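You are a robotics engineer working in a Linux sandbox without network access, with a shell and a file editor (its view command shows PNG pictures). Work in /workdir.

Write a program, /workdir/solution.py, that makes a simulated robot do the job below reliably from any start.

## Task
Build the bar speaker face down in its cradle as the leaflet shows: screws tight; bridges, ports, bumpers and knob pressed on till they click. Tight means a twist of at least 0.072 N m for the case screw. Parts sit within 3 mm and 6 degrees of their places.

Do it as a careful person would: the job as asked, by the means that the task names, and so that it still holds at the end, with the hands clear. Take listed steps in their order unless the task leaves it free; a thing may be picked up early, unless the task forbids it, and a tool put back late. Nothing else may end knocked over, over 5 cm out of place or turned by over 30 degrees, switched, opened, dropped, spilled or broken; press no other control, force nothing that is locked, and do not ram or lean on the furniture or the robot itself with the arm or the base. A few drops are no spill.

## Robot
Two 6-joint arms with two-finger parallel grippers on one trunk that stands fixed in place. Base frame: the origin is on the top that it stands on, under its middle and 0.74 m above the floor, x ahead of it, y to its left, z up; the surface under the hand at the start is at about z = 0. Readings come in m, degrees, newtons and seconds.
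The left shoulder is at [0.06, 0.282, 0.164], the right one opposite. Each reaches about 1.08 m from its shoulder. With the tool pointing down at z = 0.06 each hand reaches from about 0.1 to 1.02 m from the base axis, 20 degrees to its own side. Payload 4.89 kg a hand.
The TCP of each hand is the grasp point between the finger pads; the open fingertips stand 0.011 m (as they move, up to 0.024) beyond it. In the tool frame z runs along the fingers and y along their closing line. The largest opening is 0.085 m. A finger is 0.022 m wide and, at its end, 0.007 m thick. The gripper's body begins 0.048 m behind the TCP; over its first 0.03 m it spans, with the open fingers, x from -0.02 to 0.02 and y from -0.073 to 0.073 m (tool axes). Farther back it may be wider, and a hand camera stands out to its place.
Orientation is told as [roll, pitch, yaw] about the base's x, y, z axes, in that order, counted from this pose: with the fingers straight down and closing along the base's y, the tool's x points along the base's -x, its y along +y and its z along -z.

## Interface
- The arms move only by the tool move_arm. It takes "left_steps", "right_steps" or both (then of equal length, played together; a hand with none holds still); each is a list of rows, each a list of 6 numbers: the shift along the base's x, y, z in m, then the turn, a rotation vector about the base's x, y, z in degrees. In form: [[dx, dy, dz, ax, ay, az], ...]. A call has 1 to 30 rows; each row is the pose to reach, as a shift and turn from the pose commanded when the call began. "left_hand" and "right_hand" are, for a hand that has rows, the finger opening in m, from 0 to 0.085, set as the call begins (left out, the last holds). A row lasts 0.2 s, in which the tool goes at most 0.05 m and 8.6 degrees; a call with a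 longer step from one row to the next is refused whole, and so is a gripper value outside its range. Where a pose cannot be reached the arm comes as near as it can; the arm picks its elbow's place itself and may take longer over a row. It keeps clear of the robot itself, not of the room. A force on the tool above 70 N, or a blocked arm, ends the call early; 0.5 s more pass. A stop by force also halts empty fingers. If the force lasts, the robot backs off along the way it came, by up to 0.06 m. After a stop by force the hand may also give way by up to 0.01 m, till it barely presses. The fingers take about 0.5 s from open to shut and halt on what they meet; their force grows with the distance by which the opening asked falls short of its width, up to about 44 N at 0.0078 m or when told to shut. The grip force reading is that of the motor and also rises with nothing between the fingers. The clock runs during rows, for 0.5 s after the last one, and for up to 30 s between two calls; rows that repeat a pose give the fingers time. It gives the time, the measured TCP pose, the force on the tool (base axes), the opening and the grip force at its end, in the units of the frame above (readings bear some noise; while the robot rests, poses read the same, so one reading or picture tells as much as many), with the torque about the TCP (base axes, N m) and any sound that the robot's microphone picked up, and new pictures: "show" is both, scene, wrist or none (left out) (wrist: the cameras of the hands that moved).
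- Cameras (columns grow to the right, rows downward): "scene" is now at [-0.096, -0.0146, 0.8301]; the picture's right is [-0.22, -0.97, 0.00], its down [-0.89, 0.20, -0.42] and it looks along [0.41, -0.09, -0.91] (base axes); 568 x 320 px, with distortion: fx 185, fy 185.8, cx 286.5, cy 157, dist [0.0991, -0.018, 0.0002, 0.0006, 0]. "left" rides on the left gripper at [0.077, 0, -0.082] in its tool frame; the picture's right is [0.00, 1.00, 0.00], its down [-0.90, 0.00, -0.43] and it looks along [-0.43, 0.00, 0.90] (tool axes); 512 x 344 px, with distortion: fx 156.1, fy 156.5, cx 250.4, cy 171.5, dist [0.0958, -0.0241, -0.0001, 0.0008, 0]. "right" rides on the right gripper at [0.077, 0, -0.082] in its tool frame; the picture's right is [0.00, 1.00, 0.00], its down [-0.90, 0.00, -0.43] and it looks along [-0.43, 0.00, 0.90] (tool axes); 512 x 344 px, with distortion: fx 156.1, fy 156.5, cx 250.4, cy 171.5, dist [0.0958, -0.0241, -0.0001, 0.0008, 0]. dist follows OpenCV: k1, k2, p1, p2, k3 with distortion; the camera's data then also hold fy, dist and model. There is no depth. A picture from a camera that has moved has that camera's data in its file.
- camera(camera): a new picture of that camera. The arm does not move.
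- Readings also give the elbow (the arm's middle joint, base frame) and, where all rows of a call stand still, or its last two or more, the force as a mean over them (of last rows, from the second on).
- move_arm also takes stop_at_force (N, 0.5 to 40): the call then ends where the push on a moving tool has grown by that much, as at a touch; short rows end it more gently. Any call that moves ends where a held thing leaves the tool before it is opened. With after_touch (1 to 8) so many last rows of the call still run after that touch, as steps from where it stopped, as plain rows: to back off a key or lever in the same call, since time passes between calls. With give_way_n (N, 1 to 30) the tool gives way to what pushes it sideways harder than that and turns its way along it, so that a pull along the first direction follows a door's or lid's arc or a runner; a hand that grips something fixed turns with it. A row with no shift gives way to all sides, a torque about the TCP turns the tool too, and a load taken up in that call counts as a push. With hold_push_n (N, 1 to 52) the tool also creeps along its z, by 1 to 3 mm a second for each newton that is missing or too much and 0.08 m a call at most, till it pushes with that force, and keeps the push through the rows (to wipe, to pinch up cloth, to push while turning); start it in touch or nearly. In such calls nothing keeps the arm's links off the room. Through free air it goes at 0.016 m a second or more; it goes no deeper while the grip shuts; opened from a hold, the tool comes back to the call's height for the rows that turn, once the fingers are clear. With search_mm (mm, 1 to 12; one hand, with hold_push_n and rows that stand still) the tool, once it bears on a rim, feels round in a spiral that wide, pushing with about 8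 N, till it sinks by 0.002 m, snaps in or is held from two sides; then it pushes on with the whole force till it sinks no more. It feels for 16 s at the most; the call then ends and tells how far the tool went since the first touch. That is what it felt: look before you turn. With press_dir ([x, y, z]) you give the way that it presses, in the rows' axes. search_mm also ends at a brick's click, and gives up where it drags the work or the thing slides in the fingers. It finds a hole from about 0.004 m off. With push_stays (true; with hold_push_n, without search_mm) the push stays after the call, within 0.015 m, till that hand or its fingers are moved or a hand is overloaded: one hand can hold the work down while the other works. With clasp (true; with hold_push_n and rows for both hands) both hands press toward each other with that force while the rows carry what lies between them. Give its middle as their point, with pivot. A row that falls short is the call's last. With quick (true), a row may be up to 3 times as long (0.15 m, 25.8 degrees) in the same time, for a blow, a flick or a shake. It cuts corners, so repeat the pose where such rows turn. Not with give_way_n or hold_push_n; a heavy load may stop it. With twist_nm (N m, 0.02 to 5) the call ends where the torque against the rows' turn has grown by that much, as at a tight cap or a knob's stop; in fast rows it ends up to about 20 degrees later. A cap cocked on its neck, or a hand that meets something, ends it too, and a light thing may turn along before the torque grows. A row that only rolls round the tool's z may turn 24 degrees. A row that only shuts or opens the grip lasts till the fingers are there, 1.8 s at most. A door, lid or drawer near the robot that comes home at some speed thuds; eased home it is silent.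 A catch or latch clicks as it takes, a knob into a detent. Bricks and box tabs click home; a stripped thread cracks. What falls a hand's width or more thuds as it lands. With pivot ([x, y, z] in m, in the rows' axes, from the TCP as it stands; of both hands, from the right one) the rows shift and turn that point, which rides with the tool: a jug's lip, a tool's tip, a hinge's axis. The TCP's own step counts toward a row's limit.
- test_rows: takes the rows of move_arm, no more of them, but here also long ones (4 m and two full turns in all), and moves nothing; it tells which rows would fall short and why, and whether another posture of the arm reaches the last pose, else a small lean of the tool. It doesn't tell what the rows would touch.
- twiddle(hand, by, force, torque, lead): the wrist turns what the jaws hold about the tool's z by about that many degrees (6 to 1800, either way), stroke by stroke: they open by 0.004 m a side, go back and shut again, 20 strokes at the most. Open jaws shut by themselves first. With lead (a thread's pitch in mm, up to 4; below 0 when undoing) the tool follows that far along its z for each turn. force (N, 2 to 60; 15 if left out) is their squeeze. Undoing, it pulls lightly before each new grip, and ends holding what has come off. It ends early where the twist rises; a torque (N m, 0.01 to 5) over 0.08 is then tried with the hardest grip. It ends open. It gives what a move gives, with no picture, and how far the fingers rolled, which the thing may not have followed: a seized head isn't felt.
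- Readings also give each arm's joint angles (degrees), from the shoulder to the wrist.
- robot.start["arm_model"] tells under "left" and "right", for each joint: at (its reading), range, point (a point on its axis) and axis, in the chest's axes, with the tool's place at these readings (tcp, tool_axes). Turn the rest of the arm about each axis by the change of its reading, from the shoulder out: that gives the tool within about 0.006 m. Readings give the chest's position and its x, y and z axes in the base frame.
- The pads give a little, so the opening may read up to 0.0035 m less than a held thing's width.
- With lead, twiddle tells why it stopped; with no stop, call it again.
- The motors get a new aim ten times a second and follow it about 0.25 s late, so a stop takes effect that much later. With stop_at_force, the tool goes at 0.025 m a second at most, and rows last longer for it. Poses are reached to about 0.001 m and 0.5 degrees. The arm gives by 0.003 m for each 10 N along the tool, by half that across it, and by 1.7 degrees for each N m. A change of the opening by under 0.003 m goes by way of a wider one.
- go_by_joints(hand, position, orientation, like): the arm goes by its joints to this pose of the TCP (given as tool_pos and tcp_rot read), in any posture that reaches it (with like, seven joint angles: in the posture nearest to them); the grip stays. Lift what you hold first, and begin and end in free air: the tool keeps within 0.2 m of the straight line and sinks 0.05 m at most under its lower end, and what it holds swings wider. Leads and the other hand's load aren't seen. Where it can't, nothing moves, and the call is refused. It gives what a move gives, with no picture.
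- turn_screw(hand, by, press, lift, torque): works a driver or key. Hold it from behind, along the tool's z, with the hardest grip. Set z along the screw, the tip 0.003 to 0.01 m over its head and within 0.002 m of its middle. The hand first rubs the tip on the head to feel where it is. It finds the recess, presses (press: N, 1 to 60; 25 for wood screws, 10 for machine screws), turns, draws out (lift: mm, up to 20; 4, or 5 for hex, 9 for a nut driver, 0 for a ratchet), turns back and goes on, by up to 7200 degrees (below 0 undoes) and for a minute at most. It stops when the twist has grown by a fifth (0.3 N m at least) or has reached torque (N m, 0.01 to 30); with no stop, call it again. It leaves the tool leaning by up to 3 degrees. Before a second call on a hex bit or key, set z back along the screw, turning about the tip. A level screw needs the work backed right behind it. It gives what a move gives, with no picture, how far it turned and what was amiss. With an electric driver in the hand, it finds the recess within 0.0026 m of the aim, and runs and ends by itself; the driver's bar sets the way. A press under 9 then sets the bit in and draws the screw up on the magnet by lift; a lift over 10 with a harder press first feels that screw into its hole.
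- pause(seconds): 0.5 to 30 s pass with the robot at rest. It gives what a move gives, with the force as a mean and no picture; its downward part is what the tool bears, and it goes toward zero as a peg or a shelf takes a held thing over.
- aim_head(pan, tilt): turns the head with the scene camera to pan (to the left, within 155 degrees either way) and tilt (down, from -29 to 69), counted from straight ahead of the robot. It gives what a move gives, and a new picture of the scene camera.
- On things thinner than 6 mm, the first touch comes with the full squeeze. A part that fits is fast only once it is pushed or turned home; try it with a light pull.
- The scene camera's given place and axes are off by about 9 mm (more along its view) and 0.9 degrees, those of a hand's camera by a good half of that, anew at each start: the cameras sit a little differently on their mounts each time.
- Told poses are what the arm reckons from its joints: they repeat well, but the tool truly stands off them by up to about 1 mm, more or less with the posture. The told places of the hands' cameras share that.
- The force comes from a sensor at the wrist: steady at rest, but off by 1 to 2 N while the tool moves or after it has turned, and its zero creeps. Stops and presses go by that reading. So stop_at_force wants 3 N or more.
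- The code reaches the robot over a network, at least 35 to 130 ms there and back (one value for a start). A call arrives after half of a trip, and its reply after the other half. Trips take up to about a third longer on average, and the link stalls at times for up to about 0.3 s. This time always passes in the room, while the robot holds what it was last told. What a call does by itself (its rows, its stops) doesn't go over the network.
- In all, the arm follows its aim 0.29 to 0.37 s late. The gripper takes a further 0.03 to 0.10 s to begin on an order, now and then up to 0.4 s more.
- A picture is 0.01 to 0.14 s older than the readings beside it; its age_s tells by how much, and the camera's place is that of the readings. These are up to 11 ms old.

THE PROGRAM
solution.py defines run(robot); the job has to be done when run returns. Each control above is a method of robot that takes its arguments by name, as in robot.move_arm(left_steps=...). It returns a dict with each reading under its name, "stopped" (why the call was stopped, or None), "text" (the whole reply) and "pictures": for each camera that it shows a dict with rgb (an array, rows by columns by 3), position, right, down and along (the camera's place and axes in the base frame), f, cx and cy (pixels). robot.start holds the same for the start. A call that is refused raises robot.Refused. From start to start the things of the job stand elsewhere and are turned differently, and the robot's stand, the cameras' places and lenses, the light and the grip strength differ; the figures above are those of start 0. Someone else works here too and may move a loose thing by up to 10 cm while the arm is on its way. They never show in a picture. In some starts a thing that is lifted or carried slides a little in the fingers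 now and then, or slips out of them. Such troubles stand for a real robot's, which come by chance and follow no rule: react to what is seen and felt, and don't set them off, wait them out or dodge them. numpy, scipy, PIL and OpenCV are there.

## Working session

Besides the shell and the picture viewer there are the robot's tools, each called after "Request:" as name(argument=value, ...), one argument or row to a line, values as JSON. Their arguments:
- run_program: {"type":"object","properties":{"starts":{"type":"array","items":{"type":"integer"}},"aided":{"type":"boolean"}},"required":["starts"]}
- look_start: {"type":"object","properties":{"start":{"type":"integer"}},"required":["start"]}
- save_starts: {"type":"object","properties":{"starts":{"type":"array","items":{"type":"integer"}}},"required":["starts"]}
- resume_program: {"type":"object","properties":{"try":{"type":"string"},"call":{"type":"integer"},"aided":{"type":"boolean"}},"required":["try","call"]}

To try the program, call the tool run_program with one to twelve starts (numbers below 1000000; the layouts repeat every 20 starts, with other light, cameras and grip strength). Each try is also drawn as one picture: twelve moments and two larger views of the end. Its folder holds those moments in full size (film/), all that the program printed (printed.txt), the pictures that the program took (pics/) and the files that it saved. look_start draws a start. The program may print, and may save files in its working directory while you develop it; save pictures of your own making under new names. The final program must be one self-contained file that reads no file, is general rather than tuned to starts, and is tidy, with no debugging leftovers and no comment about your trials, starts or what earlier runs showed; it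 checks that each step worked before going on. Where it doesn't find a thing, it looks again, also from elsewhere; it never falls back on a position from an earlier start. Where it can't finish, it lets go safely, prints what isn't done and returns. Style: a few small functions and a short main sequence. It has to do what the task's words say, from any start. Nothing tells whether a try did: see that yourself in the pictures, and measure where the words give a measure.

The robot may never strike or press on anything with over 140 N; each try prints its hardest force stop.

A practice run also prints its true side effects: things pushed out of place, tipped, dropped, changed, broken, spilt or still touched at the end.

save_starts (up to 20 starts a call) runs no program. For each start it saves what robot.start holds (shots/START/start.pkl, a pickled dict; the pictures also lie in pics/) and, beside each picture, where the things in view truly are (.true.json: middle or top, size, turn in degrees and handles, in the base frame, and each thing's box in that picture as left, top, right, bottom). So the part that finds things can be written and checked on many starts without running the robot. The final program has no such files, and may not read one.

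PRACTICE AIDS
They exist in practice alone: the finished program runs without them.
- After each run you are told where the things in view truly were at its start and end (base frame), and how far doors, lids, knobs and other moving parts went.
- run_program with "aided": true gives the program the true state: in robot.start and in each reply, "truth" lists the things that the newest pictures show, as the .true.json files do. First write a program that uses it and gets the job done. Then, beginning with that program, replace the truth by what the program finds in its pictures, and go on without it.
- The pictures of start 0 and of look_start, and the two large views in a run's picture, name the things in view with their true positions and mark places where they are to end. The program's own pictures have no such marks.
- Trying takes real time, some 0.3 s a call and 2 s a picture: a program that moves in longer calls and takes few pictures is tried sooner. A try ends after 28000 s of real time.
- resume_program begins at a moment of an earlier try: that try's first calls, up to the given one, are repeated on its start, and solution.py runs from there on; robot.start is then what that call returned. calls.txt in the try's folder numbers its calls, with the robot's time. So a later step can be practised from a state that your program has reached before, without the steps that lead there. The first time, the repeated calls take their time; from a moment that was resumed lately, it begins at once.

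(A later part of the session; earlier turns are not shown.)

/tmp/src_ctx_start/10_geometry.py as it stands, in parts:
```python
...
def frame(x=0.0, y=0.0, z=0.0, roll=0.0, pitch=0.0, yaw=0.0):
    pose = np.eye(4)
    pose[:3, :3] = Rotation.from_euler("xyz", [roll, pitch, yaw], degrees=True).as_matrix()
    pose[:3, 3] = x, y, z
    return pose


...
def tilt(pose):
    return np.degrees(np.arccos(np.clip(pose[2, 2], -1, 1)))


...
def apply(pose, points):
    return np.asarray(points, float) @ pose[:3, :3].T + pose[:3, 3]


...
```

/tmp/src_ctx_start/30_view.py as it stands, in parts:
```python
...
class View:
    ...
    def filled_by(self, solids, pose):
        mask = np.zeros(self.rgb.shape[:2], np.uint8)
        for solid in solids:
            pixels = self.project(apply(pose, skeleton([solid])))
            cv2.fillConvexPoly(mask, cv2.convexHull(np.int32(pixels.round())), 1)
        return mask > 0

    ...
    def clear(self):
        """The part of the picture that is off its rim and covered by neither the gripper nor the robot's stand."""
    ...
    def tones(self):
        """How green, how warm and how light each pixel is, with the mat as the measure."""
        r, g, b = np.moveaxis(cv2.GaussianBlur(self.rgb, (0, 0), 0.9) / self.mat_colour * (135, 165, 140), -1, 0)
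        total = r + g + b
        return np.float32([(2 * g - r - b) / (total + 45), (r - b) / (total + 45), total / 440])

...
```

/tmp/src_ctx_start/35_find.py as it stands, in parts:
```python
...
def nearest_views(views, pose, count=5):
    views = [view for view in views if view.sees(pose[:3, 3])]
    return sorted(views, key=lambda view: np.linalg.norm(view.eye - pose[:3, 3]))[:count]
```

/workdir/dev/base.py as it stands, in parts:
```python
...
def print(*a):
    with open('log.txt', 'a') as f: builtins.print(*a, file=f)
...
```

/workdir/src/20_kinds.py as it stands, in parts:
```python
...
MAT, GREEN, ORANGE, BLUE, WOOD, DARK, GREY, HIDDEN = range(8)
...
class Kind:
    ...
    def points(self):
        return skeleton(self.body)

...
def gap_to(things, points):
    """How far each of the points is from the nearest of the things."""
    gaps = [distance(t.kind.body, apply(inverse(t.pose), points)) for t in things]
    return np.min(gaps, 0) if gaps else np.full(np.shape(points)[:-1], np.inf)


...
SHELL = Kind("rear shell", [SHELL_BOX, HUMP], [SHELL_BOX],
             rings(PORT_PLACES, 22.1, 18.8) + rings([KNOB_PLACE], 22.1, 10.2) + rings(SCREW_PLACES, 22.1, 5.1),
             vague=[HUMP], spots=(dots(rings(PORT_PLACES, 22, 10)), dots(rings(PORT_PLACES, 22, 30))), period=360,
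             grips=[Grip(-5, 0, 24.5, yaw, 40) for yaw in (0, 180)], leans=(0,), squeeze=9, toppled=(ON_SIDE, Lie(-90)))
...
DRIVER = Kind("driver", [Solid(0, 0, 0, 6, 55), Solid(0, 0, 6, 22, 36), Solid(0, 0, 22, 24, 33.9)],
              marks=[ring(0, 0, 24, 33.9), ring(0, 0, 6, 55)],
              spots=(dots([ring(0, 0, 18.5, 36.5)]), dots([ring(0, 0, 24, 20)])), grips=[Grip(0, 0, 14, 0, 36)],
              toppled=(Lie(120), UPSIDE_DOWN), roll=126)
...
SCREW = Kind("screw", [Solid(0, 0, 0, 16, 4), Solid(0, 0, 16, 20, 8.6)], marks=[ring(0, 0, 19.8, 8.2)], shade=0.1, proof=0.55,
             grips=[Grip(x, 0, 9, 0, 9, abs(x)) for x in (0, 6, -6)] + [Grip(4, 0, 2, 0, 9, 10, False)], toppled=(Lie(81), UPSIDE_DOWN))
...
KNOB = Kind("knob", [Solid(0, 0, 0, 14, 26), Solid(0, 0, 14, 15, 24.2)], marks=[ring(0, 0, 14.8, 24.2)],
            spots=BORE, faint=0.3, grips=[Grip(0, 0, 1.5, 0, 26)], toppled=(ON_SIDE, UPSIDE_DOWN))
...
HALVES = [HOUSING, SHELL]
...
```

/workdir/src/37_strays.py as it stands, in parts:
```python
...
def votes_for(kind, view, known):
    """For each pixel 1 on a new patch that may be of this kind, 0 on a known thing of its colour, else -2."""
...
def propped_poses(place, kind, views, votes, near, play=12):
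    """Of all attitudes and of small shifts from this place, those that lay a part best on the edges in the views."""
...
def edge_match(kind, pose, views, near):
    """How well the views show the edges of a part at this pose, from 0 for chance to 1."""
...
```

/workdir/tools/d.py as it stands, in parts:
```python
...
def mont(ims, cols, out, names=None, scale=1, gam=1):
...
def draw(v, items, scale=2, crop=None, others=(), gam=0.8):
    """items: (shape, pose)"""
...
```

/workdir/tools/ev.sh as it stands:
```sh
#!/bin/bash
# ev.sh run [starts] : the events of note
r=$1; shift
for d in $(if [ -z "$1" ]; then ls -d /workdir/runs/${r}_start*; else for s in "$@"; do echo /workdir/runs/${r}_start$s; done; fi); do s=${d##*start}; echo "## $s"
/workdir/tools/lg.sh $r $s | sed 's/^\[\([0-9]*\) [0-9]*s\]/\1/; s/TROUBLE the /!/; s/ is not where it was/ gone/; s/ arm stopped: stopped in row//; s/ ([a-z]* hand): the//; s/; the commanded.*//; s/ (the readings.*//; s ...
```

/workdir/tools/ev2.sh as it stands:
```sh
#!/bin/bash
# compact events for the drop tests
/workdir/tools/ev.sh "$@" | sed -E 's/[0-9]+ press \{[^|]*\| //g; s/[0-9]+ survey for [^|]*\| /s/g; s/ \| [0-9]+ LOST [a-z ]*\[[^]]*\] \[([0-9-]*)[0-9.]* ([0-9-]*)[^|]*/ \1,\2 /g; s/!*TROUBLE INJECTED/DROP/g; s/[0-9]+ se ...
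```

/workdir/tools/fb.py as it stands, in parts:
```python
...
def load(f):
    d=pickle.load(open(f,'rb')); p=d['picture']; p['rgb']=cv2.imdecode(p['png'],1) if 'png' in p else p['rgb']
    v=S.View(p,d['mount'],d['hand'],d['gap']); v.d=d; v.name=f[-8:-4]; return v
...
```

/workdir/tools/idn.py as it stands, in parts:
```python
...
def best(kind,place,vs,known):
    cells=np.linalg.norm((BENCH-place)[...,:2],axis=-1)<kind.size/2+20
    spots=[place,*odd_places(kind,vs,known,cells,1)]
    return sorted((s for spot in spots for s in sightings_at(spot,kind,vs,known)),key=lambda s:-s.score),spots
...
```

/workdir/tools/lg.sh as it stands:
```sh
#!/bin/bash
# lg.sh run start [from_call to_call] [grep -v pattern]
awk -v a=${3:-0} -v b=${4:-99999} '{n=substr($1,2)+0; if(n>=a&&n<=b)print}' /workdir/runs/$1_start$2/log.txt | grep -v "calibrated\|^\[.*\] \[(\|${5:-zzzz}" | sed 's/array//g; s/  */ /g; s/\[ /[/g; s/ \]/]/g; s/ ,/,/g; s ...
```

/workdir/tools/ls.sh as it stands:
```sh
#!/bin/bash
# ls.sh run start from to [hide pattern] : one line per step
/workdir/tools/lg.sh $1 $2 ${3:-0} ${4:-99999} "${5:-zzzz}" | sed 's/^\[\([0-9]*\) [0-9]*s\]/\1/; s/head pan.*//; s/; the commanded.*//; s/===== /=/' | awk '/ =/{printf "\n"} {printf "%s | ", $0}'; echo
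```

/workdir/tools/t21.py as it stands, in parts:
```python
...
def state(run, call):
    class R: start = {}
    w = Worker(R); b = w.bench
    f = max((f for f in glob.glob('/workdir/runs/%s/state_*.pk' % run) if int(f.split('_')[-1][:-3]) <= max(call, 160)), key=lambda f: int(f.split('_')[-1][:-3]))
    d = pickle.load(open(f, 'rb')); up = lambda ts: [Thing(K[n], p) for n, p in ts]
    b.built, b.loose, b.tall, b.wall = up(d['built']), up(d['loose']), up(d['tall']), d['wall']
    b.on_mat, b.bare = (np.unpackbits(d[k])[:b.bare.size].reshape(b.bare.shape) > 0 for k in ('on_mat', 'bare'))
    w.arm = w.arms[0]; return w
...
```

Request:
run_program(
  starts=[220,221,223,224,226,228],
  aided=true,
)

```text
start 220: the program ran to its end; ended at 2819 s after 1837 calls; force stops 0; side effects: none; picture: runs/043_start220/film.png
truly, at the start (base frame, m): front housing middle [0.426, -0.1, 0.022], turned -91.0 degrees; steel mesh disc middle [0.181, -0.08, 0.003], turned -77.0 degrees; bar driver middle [0.211, 0.206, 0.012], turned 142.0 degrees; steel mesh disc middle [0.036, 0.235, 0.003], turned 91.0 degrees; bar driver middle [0.12, 0.016, 0.012], turned 86.0 degrees; blue cell pack middle [0.461, 0.122, 0.01], turned -80.0 degrees; sound board middle [0.351, 0.448, 0.024], turned -8.0 degrees; rear shell middle [0.424, -0.383, 0.019], turned 0.0 degrees; driver bridge middle [0.288, 0.344, 0.004], turned 59.0 degrees; driver bridge middle [0.584, 0.211, 0.004], turned -16.0 degrees; bass port middle [0.161, 0.093, 0.011], turned 3.0 degrees; rubber bumper middle [0.505, 0.244, 0.006], turned 114.0 degrees; bass port middle [0.31, 0.165, 0.011], turned 58.0 degrees; rubber bumper middle [0.381, 0.138, 0.006], turned 153.0 degrees;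 ribbed knob middle [0.404, 0.338, 0.008], turned 106.0 degrees; leaflet middle [0.623, -0.089, 0.133], turned -88.0 degrees
truly, at the end (base frame, m): front housing middle [0.289, -0.079, 0.034], turned -90.0 degrees; sound board middle [0.29, -0.118, 0.045], turned -90.0 degrees; rear shell middle [0.29, -0.08, 0.055], turned -90.0 degrees; bass port middle [0.315, -0.002, 0.055], turned 49.0 degrees; rubber bumper middle [0.29, 0.042, 0.064], turned 67.0 degrees; bass port middle [0.315, -0.158, 0.055], turned 67.0 degrees; rubber bumper middle [0.29, -0.202, 0.064], turned 115.0 degrees; ribbed knob middle [0.266, -0.161, 0.066], turned -96.0 degrees; medium coil middle [0.28, -0.975, 0.011], turned -90.0 degrees
GAVE UP the screw is not where it was
GAVE UP the screw is not where it was
GAVE UP the screw is not where it was
GAVE UP the screw is not where it was
GAVE UP no knob was found

start 221: the program ran to its end; ended at 1472 s after 931 calls; force stops 0; side effects: none; picture: runs/043_start221/film.png
truly, at the start (base frame, m): front housing middle [0.447, -0.067, 0.022], turned -90.0 degrees; steel mesh disc middle [0.148, 0.169, 0.003], turned 139.0 degrees; bar driver middle [0.346, 0.443, 0.012], turned -96.0 degrees; steel mesh disc middle [0.132, 0.285, 0.003], turned -19.0 degrees; bar driver middle [0.657, 0.248, 0.012], turned 95.0 degrees; blue cell pack middle [0.298, 0.197, 0.01], turned 84.0 degrees; sound board middle [0.368, 0.212, 0.024], turned -11.0 degrees; rear shell middle [0.37, -0.37, 0.019], turned 0.0 degrees; driver bridge middle [0.473, 0.177, 0.004], turned 129.0 degrees; driver bridge middle [0.217, 0.196, 0.004], turned -85.0 degrees; case screw middle [0.318, -0.483, 0.01], turned -7.0 degrees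; bass port middle [0.232, 0.324, 0.011], turned 102.0 degrees; rubber bumper middle [0.384, 0.311, 0.006], turned 11.0 degrees; bass port middle [0.136, 0.031, 0.011], turned -107.0 degrees; rubber bumper middle [0.334, 0.338, 0.006], turned 109.0 degrees; ribbed knob middle [0.536, 0.263, 0.008], turned -14.0 degrees
truly, at the end (base frame, m): front housing middle [0.291, -0.08, 0.034], turned -90.0 degrees; sound board middle [0.291, -0.118, 0.045], turned -90.0 degrees; rear shell middle [0.291, -0.08, 0.055], turned -90.0 degrees; case screw middle [0.326, 0.08, 0.057], turned 16.0 degrees; case screw middle [0.256, -0.24, 0.057], turned -31.0 degrees; bass port middle [0.316, -0.158, 0.055], turned 22.0 degrees; rubber bumper middle [0.291, -0.202, 0.064], turned 46.0 degrees; bass port middle [0.317, -0.002, 0.055], turned 103.0 degrees; rubber bumper middle [0.292, 0.042, 0.064], turned 88.0 degrees; ribbed knob middle [0.279, -0.128, 0.067], turned -60.0 degrees; medium coil middle [0.28, -0.975, 0.011], turned -90.0 degrees

start 223: the program ran to its end; ended at 3368 s after 2091 calls; force stops 0; side effects: none; picture: runs/043_start223/film.png
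truly, at the start (base frame, m): front housing middle [0.434, -0.021, 0.022], turned 94.0 degrees; steel mesh disc middle [0.214, 0.387, 0.003], turned 63.0 degrees; bar driver middle [0.379, 0.346, 0.012], turned -157.0 degrees; steel mesh disc middle [0.02, 0.19, 0.003], turned -81.0 degrees; bar driver middle [0.158, 0.125, 0.012], turned 143.0 degrees; blue cell pack middle [0.584, 0.315, 0.01], turned 87.0 degrees; sound board middle [0.411, 0.229, 0.024], turned -152.0 degrees; rear shell middle [0.403, -0.258, 0.019], turned 0.0 degrees; driver bridge middle [0.454, 0.458, 0.004], turned 46.0 degrees; driver bridge middle [0.56, 0.435, 0.004], turned 89.0 degrees; bass port middle [0.258, 0.505, 0.011], turned -164.0 degrees; rubber bumper middle [0.318, 0.57, 0.006], turned -71.0 degrees; bass port middle [0.273, 0.261, 0.011], turned -180.0 degrees; ribbed knob middle [0.195, 0.204, 0.008], turned 77.0 degrees; leaflet middle [0.629, 0.02, 0.133], turned -90.0 degrees; cross screwdriver middle [0.461, -0.379, 0.015], turned -25.0 degrees
truly, at the end (base frame, m): front housing middle [0.29, 0.019, 0.034], turned -90.0 degrees; sound board middle [0.424, 0.228, 0.024], turned 180.0 degrees; rear shell middle [0.291, 0.018, 0.055], turned -90.0 degrees; case screw middle [0.326, -0.141, 0.057], turned 55.0 degrees; case screw middle [0.325, 0.179, 0.057], turned 17.0 degrees; case screw middle [0.256, -0.141, 0.057], turned 22.0 degrees; bass port middle [0.317, -0.06, 0.055], turned 139.0 degrees; rubber bumper middle [0.292, -0.104, 0.064], turned -97.0 degrees; bass port middle [0.316, 0.096, 0.055], turned -124.0 degrees; rubber bumper middle [0.291, 0.14, 0.064], turned -77.0 degrees; ribbed knob middle [0.32, -0.096, 0.066], turned 82.0 degrees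; medium coil middle [0.28, -0.875, 0.011], turned -90.0 degrees; large coil middle [0.28, -0.95, 0.014], turned -90.0 degrees
GAVE UP no driver was found
GAVE UP the sound board did not go in
GAVE UP no knob was found

start 224: the program ran to its end; ended at 2815 s after 1758 calls; force stops 0; side effects: none; picture: runs/043_start224/film.png
truly, at the start (base frame, m): front housing middle [0.422, 0.013, 0.022], turned -90.0 degrees; steel mesh disc middle [0.157, 0.232, 0.003], turned 58.0 degrees; bar driver middle [0.15, 0.062, 0.012], turned -22.0 degrees; steel mesh disc middle [0.223, 0.581, 0.003], turned 87.0 degrees; bar driver middle [0.553, 0.564, 0.012], turned 63.0 degrees; blue cell pack middle [0.468, 0.424, 0.01], turned -81.0 degrees; sound board middle [0.282, 0.316, 0.024], turned -114.0 degrees; rear shell middle [0.46, -0.244, 0.019], turned -177.0 degrees; driver bridge middle [0.497, 0.321, 0.004], turned 19.0 degrees; driver bridge middle [0.38, 0.513, 0.004], turned 129.0 degrees; case screw middle [0.231, -0.151, 0.01], turned -74.0 degrees; case screw middle [0.252, -0.235, 0.01], turned -77.0 degrees; rubber bumper middle [0.378, 0.289, 0.006], turned 64.0 degrees; bass port middle [0.291, 0.531, 0.011], turned -99.0 degrees; rubber bumper middle [0.41, 0.333, 0.006], turned -171.0 degrees; ribbed knob middle [0.579, 0.431, 0.008], turned -24.0 degrees
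truly, at the end (base frame, m): front housing middle [0.289, 0.071, 0.034], turned -90.0 degrees; sound board middle [0.29, 0.033, 0.045], turned -90.0 degrees; rear shell middle [0.289, 0.071, 0.055], turned -90.0 degrees; case screw middle [0.254, -0.089, 0.057], turned -124.0 degrees; case screw middle [0.299, 0.08, 0.077], turned -144.0 degrees; bass port middle [0.313, -0.007, 0.055], turned -148.0 degrees; rubber bumper middle [0.288, -0.051, 0.064], turned 22.0 degrees; bass port middle [0.314, 0.149, 0.055], turned -143.0 degrees; rubber bumper middle [0.289, 0.193, 0.064], turned -174.0 degrees; ribbed knob middle [0.278, 0.023, 0.067], turned -79.0 degrees; large coil middle [0.28, -0.9, 0.014], turned -90.0 degrees; medium coil middle [0.28, -0.825, 0.011], turned -90.0 degrees
GAVE UP no screw was found

start 226: the program ran to its end; ended at 2149 s after 1403 calls; force stops 0; side effects: none; picture: runs/043_start226/film.png
truly, at the start (base frame, m): front housing middle [0.416, -0.144, 0.022], turned -89.0 degrees; steel mesh disc middle [0.072, -0.101, 0.003], turned 101.0 degrees; bar driver middle [0.415, 0.197, 0.012], turned -11.0 degrees; steel mesh disc middle [0.544, 0.13, 0.003], turned -77.0 degrees; bar driver middle [0.211, 0.128, 0.012], turned -8.0 degrees; blue cell pack middle [0.518, 0.334, 0.01], turned 103.0 degrees; sound board middle [0.416, 0.377, 0.024], turned -28.0 degrees; rear shell middle [0.343, -0.433, 0.019], turned -5.0 degrees; driver bridge middle [0.111, 0.032, 0.004], turned 55.0 degrees; driver bridge middle [0.585, 0.213, 0.004], turned -162.0 degrees; case screw middle [0.274, -0.574, 0.01], turned -21.0 degrees; case screw middle [0.294, -0.351, 0.01], turned -43.0 degrees; bass port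 middle [0.297, 0.148, 0.011], turned 127.0 degrees; rubber bumper middle [0.331, 0.07, 0.006], turned 90.0 degrees; bass port middle [0.102, 0.243, 0.011], turned -86.0 degrees; rubber bumper middle [0.379, 0.299, 0.006], turned -77.0 degrees
truly, at the end (base frame, m): front housing middle [0.24, -0.131, 0.034], turned -90.0 degrees; rear shell middle [0.241, -0.131, 0.055], turned -90.0 degrees; driver bridge middle [0.344, 0.074, 0.016], turned 164.0 degrees; driver bridge middle [0.585, 0.213, 0.004], turned -162.0 degrees; bass port middle [0.266, -0.21, 0.055], turned 67.0 degrees; rubber bumper middle [0.342, 0.077, 0.006], turned 104.0 degrees; bass port middle [0.266, -0.054, 0.055], turned -166.0 degrees; rubber bumper middle [0.241, -0.009, 0.064], turned -125.0 degrees; ribbed knob middle [0.229, -0.179, 0.067], turned 11.0 degrees; medium coil middle [0.23, -1.025, 0.011], turned -90.0 degrees; large coil middle [0.23, -1.1, 0.014], turned -90.0 degrees
GAVE UP the bridge is not where it was
GAVE UP the bridge is not where it was
GAVE UP no bumper was found

start 228: the program ran to its end; ended at 1603 s after 1024 calls; force stops 0; side effects: none; picture: runs/043_start228/film.png
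truly, at the start (base frame, m): front housing middle [0.44, 0.126, 0.022], turned -90.0 degrees; steel mesh disc middle [0.173, 0.335, 0.003], turned 92.0 degrees; bar driver middle [0.173, 0.495, 0.012], turned 45.0 degrees; steel mesh disc middle [0.175, 0.073, 0.003], turned -64.0 degrees; bar driver middle [0.276, 0.407, 0.012], turned -89.0 degrees; blue cell pack middle [0.191, 0.616, 0.01], turned 19.0 degrees; sound board middle [0.441, 0.531, 0.024], turned 0.0 degrees; rear shell middle [0.37, -0.192, 0.019], turned 1.0 degrees; driver bridge middle [0.517, 0.384, 0.004], turned 20.0 degrees; driver bridge middle [0.535, 0.586, 0.004], turned 141.0 degrees; case screw middle [0.391, -0.105, 0.01], turned -97.0 degrees; case screw middle [0.329, -0.369, 0.01], turned -86.0 degrees; case screw middle [0.361, -0.093, 0.01], turned 114.0 degrees; bass port middle [0.252, 0.521, 0.011], turned 119.0 degrees; rubber bumper middle [0.288, 0.584, 0.006], turned 166.0 degrees; bass port middle [0.507, 0.478, 0.011], turned -160.0 degrees
truly, at the end (base frame, m): front housing middle [0.29, 0.121, 0.034], turned -90.0 degrees; sound board middle [0.291, 0.083, 0.045], turned -90.0 degrees; rear shell middle [0.291, 0.121, 0.055], turned -90.0 degrees; case screw middle [0.326, 0.281, 0.057], turned -100.0 degrees; case screw middle [0.255, -0.039, 0.057], turned -33.0 degrees; bass port middle [0.316, 0.043, 0.055], turned -111.0 degrees; rubber bumper middle [0.291, 0.243, 0.064], turned 107.0 degrees; bass port middle [0.316, 0.199, 0.055], turned 171.0 degrees; rubber bumper middle [0.291, -0.001, 0.064], turned 158.0 degrees; ribbed knob middle [0.279, 0.073, 0.067], turned 7.0 degrees; large coil middle [0.28, -0.85, 0.014], turned -90.0 degrees; medium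 coil middle [0.28, -0.775, 0.011], turned -90.0 degrees
```

```bash
cd /workdir; W=420 tools/ev2.sh 043 | sed -E 's/done \[[^]]*\]/OK/g'
```

```text
## 220
<mesh> 148 DROP 249,-10 | 182 !mesh disc lies upside down | aside | OK | s
<cell> 418 DROP 290,-49 | aside | aside | OK | 
<screw> 584 DROP 237,-198 | 621 MET SOMETHING 13.6 0.0 | 622 MISSED | 653 !screw gone | 663 MET SOMETHING 14.4 0.1 | 664 MISSED | 695 !screw gone | 707 MET SOMETHING 14.0 0.1 | 708 MISSED | 733 !screw gone | GAVE UP the screw gone [(132 -192 10 0) (260 -260 22 0) (232 -308 10 0) (193 -300 10 0)] | 745 MET SOMETHING 13.6 0.0 | 746 MISSED | 777 !screw gone | 785 MET SOMETHING 13.6 0.4 | 786 MISSED | 817 !screw gone | 8
<bumper> 1236 DROP 291,42 | OK | 
<knob> 1362 DROP 279,-128 | sssss1543 TROUBLE no knob was found | sssss1675 TROUBLE no knob was found | sssss1834 TROUBLE no knob was found | GAVE UP no knob was found [] | 
## 221
<mesh> s
<sound> 299 DROP 302,-72 | OK | 
<screw> 426 DROP 243,-222 | OK | 492 DROP 324,-240 | aside | OK | spppppp
<bumper> 665 DROP 291,41 | aside | aside | OK | 805 DROP 337,53 | OK | 
## 223
<mesh> aside | ssaside | 
<driver> 293 DROP 290,-91 | sssss552 TROUBLE no driver was found | sssss758 TROUBLE no driver was found | sssss978 TROUBLE no driver was found | GAVE UP no driver was found [(290 132 33 0) (307 -12 37 118)] | 
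<sound> 1037 !sound board did not go in | 1041 DROP 343,69 | aside | 1109 !sound board did not go in | aside | 1131 !sound board did not go in | GAVE UP the sound board did not go in [(424 228 24 0)] | aside | 
<rear> 1177 !rear shell did not go in | aside | 1199 !rear shell did not go in | 1203 DROP 318,-46 | OK | 
<screw> 1299 DROP 324,-140 | OK | 
<bumper> 1392 DROP 290,143 | aside | OK | 1474 DROP 298,106 | aside | aside | OK | 
<port> 1617 DROP 315,97 | OK | aside | 
<knob> 1726 pressed 15 -2.1 | 1727 pressed 30 -2.2 | 1728 pressed 48 -2.2 | 1734 !knob does not sit in its place | aside | 1762 pressed 15 -2.3 | 1763 pressed 30 -2.3 | 1764 pressed 48 -2.4 | 1770 !knob does not sit in its place | 1774 DROP 359,-162 | sssss2088 TROUBLE no knob was found | GAVE UP no knob was found [] | 
## 224
<mesh> aside | 
<driver> 217 DROP 306,206 | OK | 308 !driver gone | 
<cell> 414 DROP 312,141 | OK | 
<screw> 523 DROP 255,-90 | OK | 617 DROP 289,70 | sssss1044 TROUBLE no screw was found | sssss1302 TROUBLE no screw was found | sssss1614 TROUBLE no screw was found | GAVE UP no screw was found [(326 -90 57 0) (255 -90 57 0) (302 79 77 81)] | 
<port> aside | aside | 
## 226
<mesh> aside | 
<bridge> aside | 263 DROP 241,-19 | 334 MISSED | 359 !bridge gone | 373 MISSED | 398 !bridge gone | aside | 424 MISSED | 449 !bridge gone | GAVE UP the bridge gone [(344 75 16 180) (585 213 4 0)] | 479 !bridge gone | 493 MISSED | 518 !bridge gone | 528 MISSED | 553 !bridge gone | 567 MISSED | 592 !bridge gone | GAVE UP the bridge gone [(344 74 16 180) (585 213 4 0)] | 
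<sound> 609 DROP 259,-113 | OK | 
<screw> ppp796 DROP 275,28 | OK | 
<bumper> sssss972 TROUBLE no bumper was found | sssss1078 TROUBLE no bumper was found | sssss1184 TROUBLE no bumper was found | sssss1290 TROUBLE no bumper was found | GAVE UP no bumper was found [(342 77 6 0) (241 -9 64 0)] | 
<knob> 1349 DROP 228,-178 | OK | 
## 228
<mesh> aside | 
<driver> aside | aside | 
<bridge> aside | 
<sound> 347 DROP 295,94 | OK | 
<cell> aside | 
<rear> 449 !rear shell did not go in | 451 !right 6 slip 304,44 | 
<screw> 497 DROP 268,241 | OK | 564 DROP 255,-41 | ppppppppppppppOK | 654 DROP 323,-41 | OK | 
<port> aside | 832 DROP 314,41 | aside | aside | OK | 
<knob> 1000 !knob gone | 
```

```bash
cd /workdir/tools && ./ls.sh 043 220 1360 1545 | cut -c1-1300; ./ls.sh 043 223 1774 1900 | cut -c1-1000; ./ls.sh 043 223 293 420 | cut -c1-1200;  ./ls.sh 043 224 617 760 | cut -c1-1200; cat t22.py idn.py t15.py
```

```text
1362 TROUBLE INJECTED | 
1362 =install knob | 1362 LOST knob [404.28 338.63] [279.01 -128.52 130.4] 18.8 | 1387 TRUE [('rear shell' [290. -80. 55.] 0)] | 1387 identify knob [290. -68. 75.] 4 score -0.74 [294.2 -78.3 80.4] tilt 0 | 1399 identify knob [290. -48. 75.] 4 score -0.72 [297.9 -56.2 80.4] tilt 0 | 1411 survey for knob left 0 | 1411 survey for knob left 12 | 1435 survey for knob right 12 | 1475 identify knob [288. -57. 75.] 4 score -0.77 [286.9 -57.8 80.4] tilt 0 | 1487 identify knob [356. -256. 6.] 4 score -0.68 [362. -242.6 12.9] tilt 87 | 1499 identify knob [404. -544. 15.] 4 score -0.52 [390.6 -535.5 7.] tilt 0 | 1499 survey for knob left 7 | 1521 survey for knob right 7 | 1543 TROUBLE no knob was found | 
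1543 =install knob | 1543 survey for knob right 0 | 1543 survey for knob right 12 | 
1774 TROUBLE INJECTED | 
1774 =install knob | 1774 LOST knob [399.64 -227.65] [359.3 -162. 124.5] 18.8 | 1799 identify knob [394. -339. 24.] 4 score -0.42 [381. -338.4 18.1] tilt 121 | 1811 identify knob [413. -351. 19.] 4 score -0.66 [413.1 -349.6 13.] tilt 90 | 1823 identify knob [434. -358. 20.] 4 score -0.33 [448.2 -372.1 15.5] tilt 27 | 1835 identify knob [402. -367. 12.] 4 score -0.75 [410.1 -356.3 7.] tilt 0 | 1849 identify knob [429. -378. 9.] 4 score -0.73 [424. -368.3 14.2] tilt 74 | 1873 identify knob [364. -348. 9.] 4 score -0.41 [380.7 -337.5 15.4] tilt 21 | 1887 identify knob [464. -368. 15.] 4 score -0.38 [450.6 -374.2 10.9] tilt 2 | 
293 TROUBLE INJECTED | 
293 =install driver | 293 LOST driver [158.34 124.39] [290.13 -91.77 103.7] 28.8 | 318 identify driver [236. -125. 22.] 4 score -0.60 [250.9 -109. 42.2] tilt 86 | 330 survey for driver left 0 | 330 survey for driver left 12 | 354 survey for driver right 12 | 394 identify driver [344. -12. 33.] 4 score -0.55 [326.4 -1.8 45.4] tilt 71 | 406 identify driver [384. -259. 44.] 4 score -0.60 [394.7 -269.5 41.] tilt 0 | 418 identify driver [421. -348. 16.] 4 score -0.08 [412.6 -358.9 30.9] tilt 101 | 
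617 TROUBLE INJECTED | 
617 =install screw | 617 LOST screw [29.08 -115.7] [289.5 70.5 124.3] 1.5 | 642 TRUE [('sound board' [290. 32. 45.] 0) ('rear shell' [290. 70. 55.] 0)] | 642 identify screw [286. 52. 60.] 4 score -0.44 [290.2 50.4 62.5] tilt 81 | 654 identify screw [352. -52. 15.] 4 score -0.37 [354.5 -51. 16.1] tilt 81 | 684 identify screw [46. -124. 18.] 3 score -0.52 [50.9 -126.6 4.8] tilt 81 | 696 TRUE [('case screw' [255. -90. 57.] 0)] | 696 identify screw [249. -74. 62.] 4 score -0.39 [239.3 -76.9 53.] tilt 0 | 708 identify screw [224. 15. 73.] 4 score -0.27 [225.6 15.1 4.8] tilt 81 | 720 identify screw [300. -68. 81.] 4 score -0.51 [296.7 -58.2 75.7] tilt 0 | 720 survey for screw right 0 | 734 identify screw [257. -216. 18.] 4 score -0.52 [255.1 -216.1 18.] tilt 0 | 746 TRUE [('cross screwdriver' [416. -371. 15.] 0)] | 746 identify screw [442. -367. 18.] 4 score -0.42 [438.8 -373.7 4.8] tilt 81 | 760 identify screw [475. -372. 18.] 4 score -0.45 [470.2 -380. 4.8] tilt 81 | 
"""t22.py run_start kind from to x y : the leads that the views between two calls give"""
from t21 import *
run, kind, a, b_, x, y = sys.argv[1:7]
w = state(run, int(a)); b = w.bench; kind = next(k for n, k in K.items() if kind in n)
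vs = [load(f) for f in sorted(glob.glob('/workdir/runs/%s/v*.pkl' % run)) if int(a) <= int(f[-8:-4]) <= int(b_)]
ls = b.leads(kind, vs, np.array([float(x), float(y), 0]), 220); print(len(vs), [p.round().tolist() for p in ls])
if ls: s = best(kind, ls[0], vs, b.known)[0][0]; print('%.2f' % s.score, Thing(kind, s.pose).middle, tilt(s.pose))
mont([(votes_for(kind, v, b.known) + 2) * 60 + v.rgb.mean(-1) * 0.3 for v in vs[:4]], 2, 'a')
"""the identify cases"""
from d import *
K={k.name:k for k in [CRADLE,LEAFLET,SCREW]+HALVES+SMALL_PARTS}
def idents(pat,rx=''):
  for d in sorted(glob.glob('/workdir/runs/%s'%pat)):
    for f in sorted(glob.glob(d+'/ident_*.pk'),key=lambda f:int(f.split('_')[-1][:-3])):
        s=pickle.load(open(f,'rb')); name='%s:%s'%(d.split('start')[-1],f.split('_')[-1][:-3])
        if not re.search(rx,name+s['kind']): continue
        vs=[load(d+'/'+n+'.pkl') for n in s['views']]
        tr=[t for v in vs for t in v.truth if 'centre' in t and s['kind'].split()[-1] in t['name'] and 'driver b' not in t['name'].replace(s['kind'],'') and 'screwdr' not in t['name'] and np.linalg.norm(np.array(t['centre'])*1000-s['place'])<32]
        yield name,K[s['kind']],s['place'],vs,[Thing(K[n],p) for n,p in s['known']],tr[0] if tr else None
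def best(kind,place,vs,known):
    cells=np.linalg.norm((BENCH-place)[...,:2],axis=-1)<kind.size/2+20
    spots=[place,*odd_places(kind,vs,known,cells,1)]
    return sorted((s for spot in spots for s in sightings_at(spot,kind,vs,known)),key=lambda s:-s.score),spots
if __name__=='__main__':
    ims=[];lab=[]
    for name,kind,place,vs,known,t in idents(*sys.argv[1:3]):
        ss,spots=best(kind,place,vs,known); s=ss[0]
        for v in (vs*4)[:4]: ims.append(draw(v,[(kind,s.pose)],4,(apply(s.pose,kind.points.mean(0)),22))); lab.append('%s %.2f'%(name,s.score))
    mont(ims,8,'a',lab)
from idn import *
ims=[];lab=[]
for name,kind,place,vs,known,t in idents(*sys.argv[1:3]):
    for v in (vs*4)[:4]: ims.append(draw(v,[],2,(place,62))); lab.append(name)
mont(ims,4,'a',lab)
```

```bash
cd /workdir/tools && cat > t29.py <<'E'
"""wide views and votes around a true place"""
from t21 import *
ims=[]
for run,kind,a,c in [('043_start220',KNOB,1362,(266,-161,66)),('043_start223',KNOB,1774,(320,-96,66)),('043_start223',DRIVER,293,(307,-12,37)),('043_start224',SCREW,617,(302,79,77))]:
    w = state(run, a); b = w.bench
    vs = [load(f) for f in sorted(glob.glob('/workdir/runs/%s/v*.pkl' % run)) if a <= int(f[-8:-4]) <= a+14]
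    for v in (vs*2)[:4]:
        ims.append(draw(v,[],2,(c,42))); rgb=v.rgb; vt=votes_for(kind,v,b.known)
        v.rgb=np.dstack([(vt+2)*70+rgb.mean(-1)*0.15]*3); ims.append(draw(v,[],2,(c,42))); v.rgb=rgb
mont(ims,8,'a')
E
python t29.py
```

```text
(no output)
```

View /workdir/v/a.png

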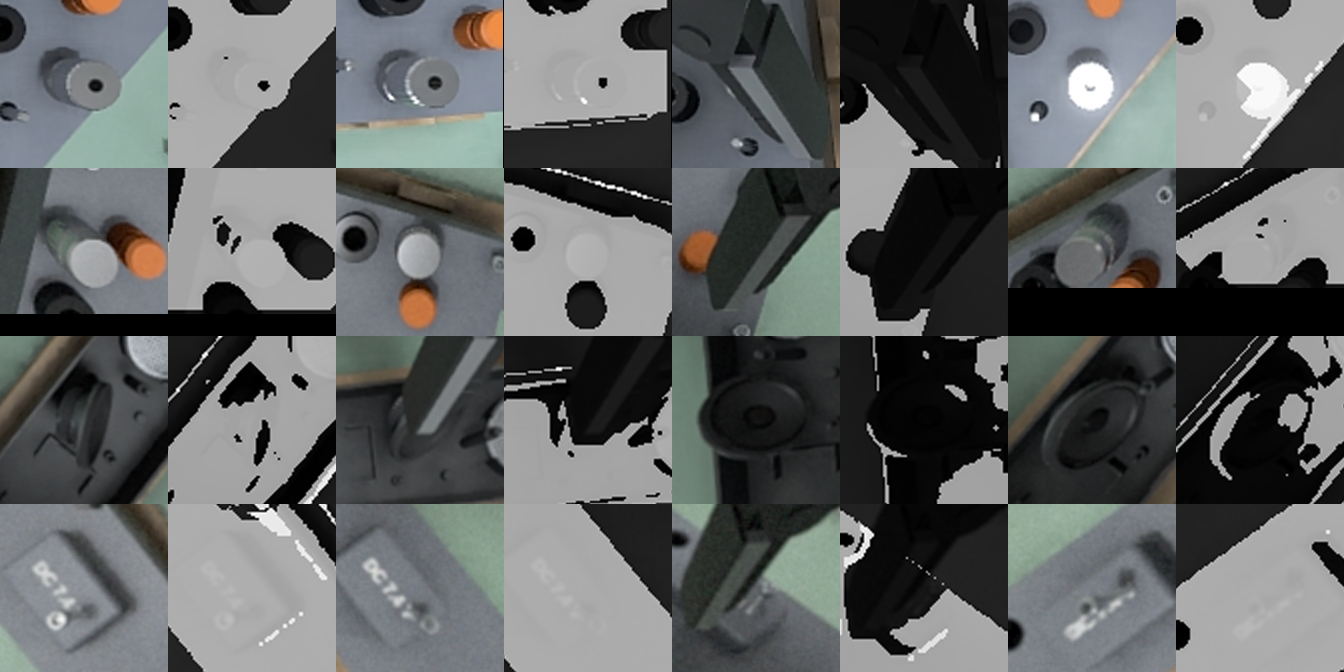

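```bash
cd /workdir/tools && cat > t30.py <<'E'
from t21 import *
def edge_leads(kind, views, known, built):
    votes=[np.zeros(v.clear.shape) for v in views]
    pitch=max(21,0.75*kind.size); out=[]
    z=built[-1].pose[2,3] 
    z=max(t.pose[2,3]+(22 if t.kind is SHELL else 3) for t in built if t.kind in HALVES)+kind.size/2.5
    for x,y in itertools.product(np.arange(-165+pitch/2,170,pitch),np.linspace(-45+pitch/2,45-pitch/2,int(90/pitch))):
        place=apply(built[0].pose,(x,y,z)); near=[t for t in known if gap_to([t],place)<kind.size+30]
        vs=nearest_views(views,frame(*place),4)
        if len(vs)<2: continue
        pose=next(propped_poses(place,kind,vs,votes,near))
        out.append((edge_match(kind,pose,vs,near),apply(pose,kind.points.mean(0)).round(),round(tilt(pose))))
    return sorted(out,key=lambda o:-o[0])
for run,kind,a,c in [('043_start220',KNOB,1362,(266,-161,66)),('043_start223',KNOB,1774,(320,-96,66)),('043_start223',DRIVER,293,(307,-12,37))][int(sys.argv[1])::2]:
    w = state(run, a); b = w.bench
    vs = [load(f) for f in sorted(glob.glob('/workdir/runs/%s/v*.pkl' % run)) if a <= int(f[-8:-4]) <= a+14]
    t0=time.time(); L=edge_leads(kind,vs,b.known,b.built); print(run,kind.name,c,len(L),'%.0fs'%(time.time()-t0))
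    for l in L[:6]: print('   ',*l)
    s=best(kind,np.array(c,float),vs,b.known)[0][0]; print('  at truth %.2f'%s.score,apply(s.pose,kind.points.mean(0)).round(),tilt(s.pose))
E
(python t30.py 0 > /tmp/a0 2>&1 & python t30.py 1 > /tmp/a1 2>&1; wait); cat /tmp/a0 /tmp/a1; ./ls.sh 043 226 260 450 | cut -c1-700
```

```text
043_start220 knob (266, -161, 66) 64 51s
    0.6464196921222015 [ 266. -160.   68.] 0
    0.6131511025766176 [292.  42.  64.] 180
    0.6055299193719564 [292.  43.  64.] 180
    0.6043268239590505 [291.  43.  64.] 180
    0.5989778397614384 [ 267. -159.   70.] 12
    0.5234885719932788 [ 290. -201.   66.] 168
  at truth 0.34 [ 267. -160.   62.] 180.0
043_start223 driver (307, -12, 37) 14 12s
    0.7196982436555848 [293. 132.  33.] 0
    0.6734860403304377 [287. 132.  33.] 0
    0.4316338570595862 [287. -89.  30.] 12
    0.3587384680340317 [293. -90.  30.] 12
    0.328336290492814 [294. -22.  55.] 24
    0.32552187018502954 [294. -22.  55.] 24
  at truth -0.24 [308. -11.  33.] 119.99999999999999
043_start223 knob (320, -96, 66) 17 15s
    0.41110924812393934 [323. -66.  70.] 144
    0.4002260574000012 [ 290. -105.   66.] 156
    0.3808943127240327 [321. -95.  74.] 168
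    0.3643476721945391 [ 292. -103.   66.] 156
    0.3573259388187323 [312. -89.  67.] 168
    0.35482885184027135 [ 295. -108.   68.] 144
  at truth 0.09 [320. -96.  68.] 8.537736462515939e-07
263 TROUBLE INJECTED | 
263 =install bridge | 263 LOST bridge [376.03 203.97] [241.15 -19.39 124.3] 8.0 | 288 TRUE [('driver bridge' [336. 68. 16.] 180) ('rubber bumper' [335. 71. 6.] 0)] | 288 identify bridge [344. 70. 4.] 4 score -0.05 [339.2 70.2 8.] tilt 90 | 300 identify bridge [176. -5. 13.] 4 score -0.40 [196.6 -9.4 27.3] tilt 75 | 324 TRUE [('driver bridge' [336. 68. 16.] 180) ('rubber bumper' [335. 71. 6.] 0)] | 324 identify bridge [337. 67. 4.] 4 score 0.46 [338. 68.1 13.4] tilt 103 | 326 hold bridge [335. 66.] left cost 23.3 [-1. -49.] False | 327 seen bridge [1.23 -1.38 0.21] sup 0.63 | 329 seen bridge [0.94 -0.53 0.14] sup 0.61 | 333 gripped 16.8 41.0 | 334 MISSED | 359 TRUE [('driver bridge' [339. 70.
359 =install bridge | 365 hold bridge [338. 68.] right cost 28.7 [2. 130.] False | 366 seen bridge [-1.71 2.46 1.48] sup 0.62 | 368 seen bridge [-0.24 0.56 -0.1] sup 0.51 | 372 gripped 16.5 40.6 | 373 MISSED | 398 TRUE [('driver bridge' [341. 72. 16.] 180) ('rubber bumper' [337. 72. 6.] 0)] | 398 identify bridge [348. 74. 4.] 4 score 0.40 [343.4 74.1 13.5] tilt 102 | 398 TROUBLE the bridge is not where it was | 
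398 =install bridge | 400 hold knob [383. 81.] right cost 24.0 [-0. 49.] False | 401 seen knob [-0.66 -0.15 0.] sup 0.83 | 403 seen knob [0.33 0.19 0.] sup 0.79 | 407 gripped 25.5 24.5 | 413 set aside [376. -228.] Lie(tilt=0 spin=90) | 416 hold bridge [340. 72.] right cost 50.1 [2. 131.] False | 417 seen bridge [-0.91 1.09 1.38] sup 0.76 | 419 seen bridge [-0.69 0.8 0.58] sup 0.51 | 423 gripped 16.5 40.9 | 424 MISSED | 449 TRUE [('driver bridge' [344. 75. 16.] 180) ('rubber bumper' [339. 74. 6.] 0)] | 449 identify bridge [350. 77. 4.] 4 score 0.31 [344.9 75.2 16.6] tilt 99 | 449 TROUBLE the bridge is not where it was | 449 NOTE GAVE UP the bridge is not where it was [(344 75 16 180) (585 213
449 =install bridge | 
```

```bash
cd /workdir/tools && cat > t29.py <<'E'
"""wide views and hue around a true place"""
from t21 import *
ims=[]
for run,kind,a,c in [('043_start220',KNOB,1362,(266,-161,66)),('043_start223',KNOB,1774,(320,-96,66)),('043_start224',SCREW,617,(302,79,77))]:
    w = state(run, a); b = w.bench
    vs = [load(f) for f in sorted(glob.glob('/workdir/runs/%s/v*.pkl' % run)) if a <= int(f[-8:-4]) <= a+14]
    sh=[t for t in b.built if t.kind is SHELL][0]
    for v in (vs*2)[:4]:
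        ims.append(draw(v,[],1,(c,84))); rgb=v.rgb
        f=v.filled_by(SHELL.body,sh.pose)&v.clear&(v.colours==GREY)
        g,wm,l=v.tones; m=np.median(v.tones[:,f],1); print(m.round(3).tolist(), np.percentile(wm[f],[5,95]).round(3).tolist())
        v.rgb=np.dstack([(wm-m[1])/0.05*128+64]*3); ims.append(draw(v,[],1,(c,84))); v.rgb=rgb
mont(ims,8,'a')
E
python t29.py | cut -c1-120 | sed -E 's/([0-9]\.[0-9]{3})[0-9]*/\1/g'
```

```text
[0.008, -0.024, 0.796] [-0.03, -0.001]
[0.004, -0.027, 0.882] [-0.032, 0.02]
[0.007, -0.023, 0.588] [-0.03, -0.002]
[0.006, -0.025, 0.853] [-0.03, 0.03]
[0.007, -0.024, 0.811] [-0.029, 0.004]
[0.001, -0.023, 0.822] [-0.029, -0.001]
[0.004, -0.021, 0.689] [-0.028, 0.031]
[0.006, -0.021, 0.728] [-0.029, 0.008]
[0.008, -0.021, 0.832] [-0.029, -0.01]
[0.009, -0.027, 0.773] [-0.033, -0.008]
[0.018, -0.019, 0.463] [-0.029, -0.008]
[0.008, -0.027, 0.806] [-0.033, -0.01]
```

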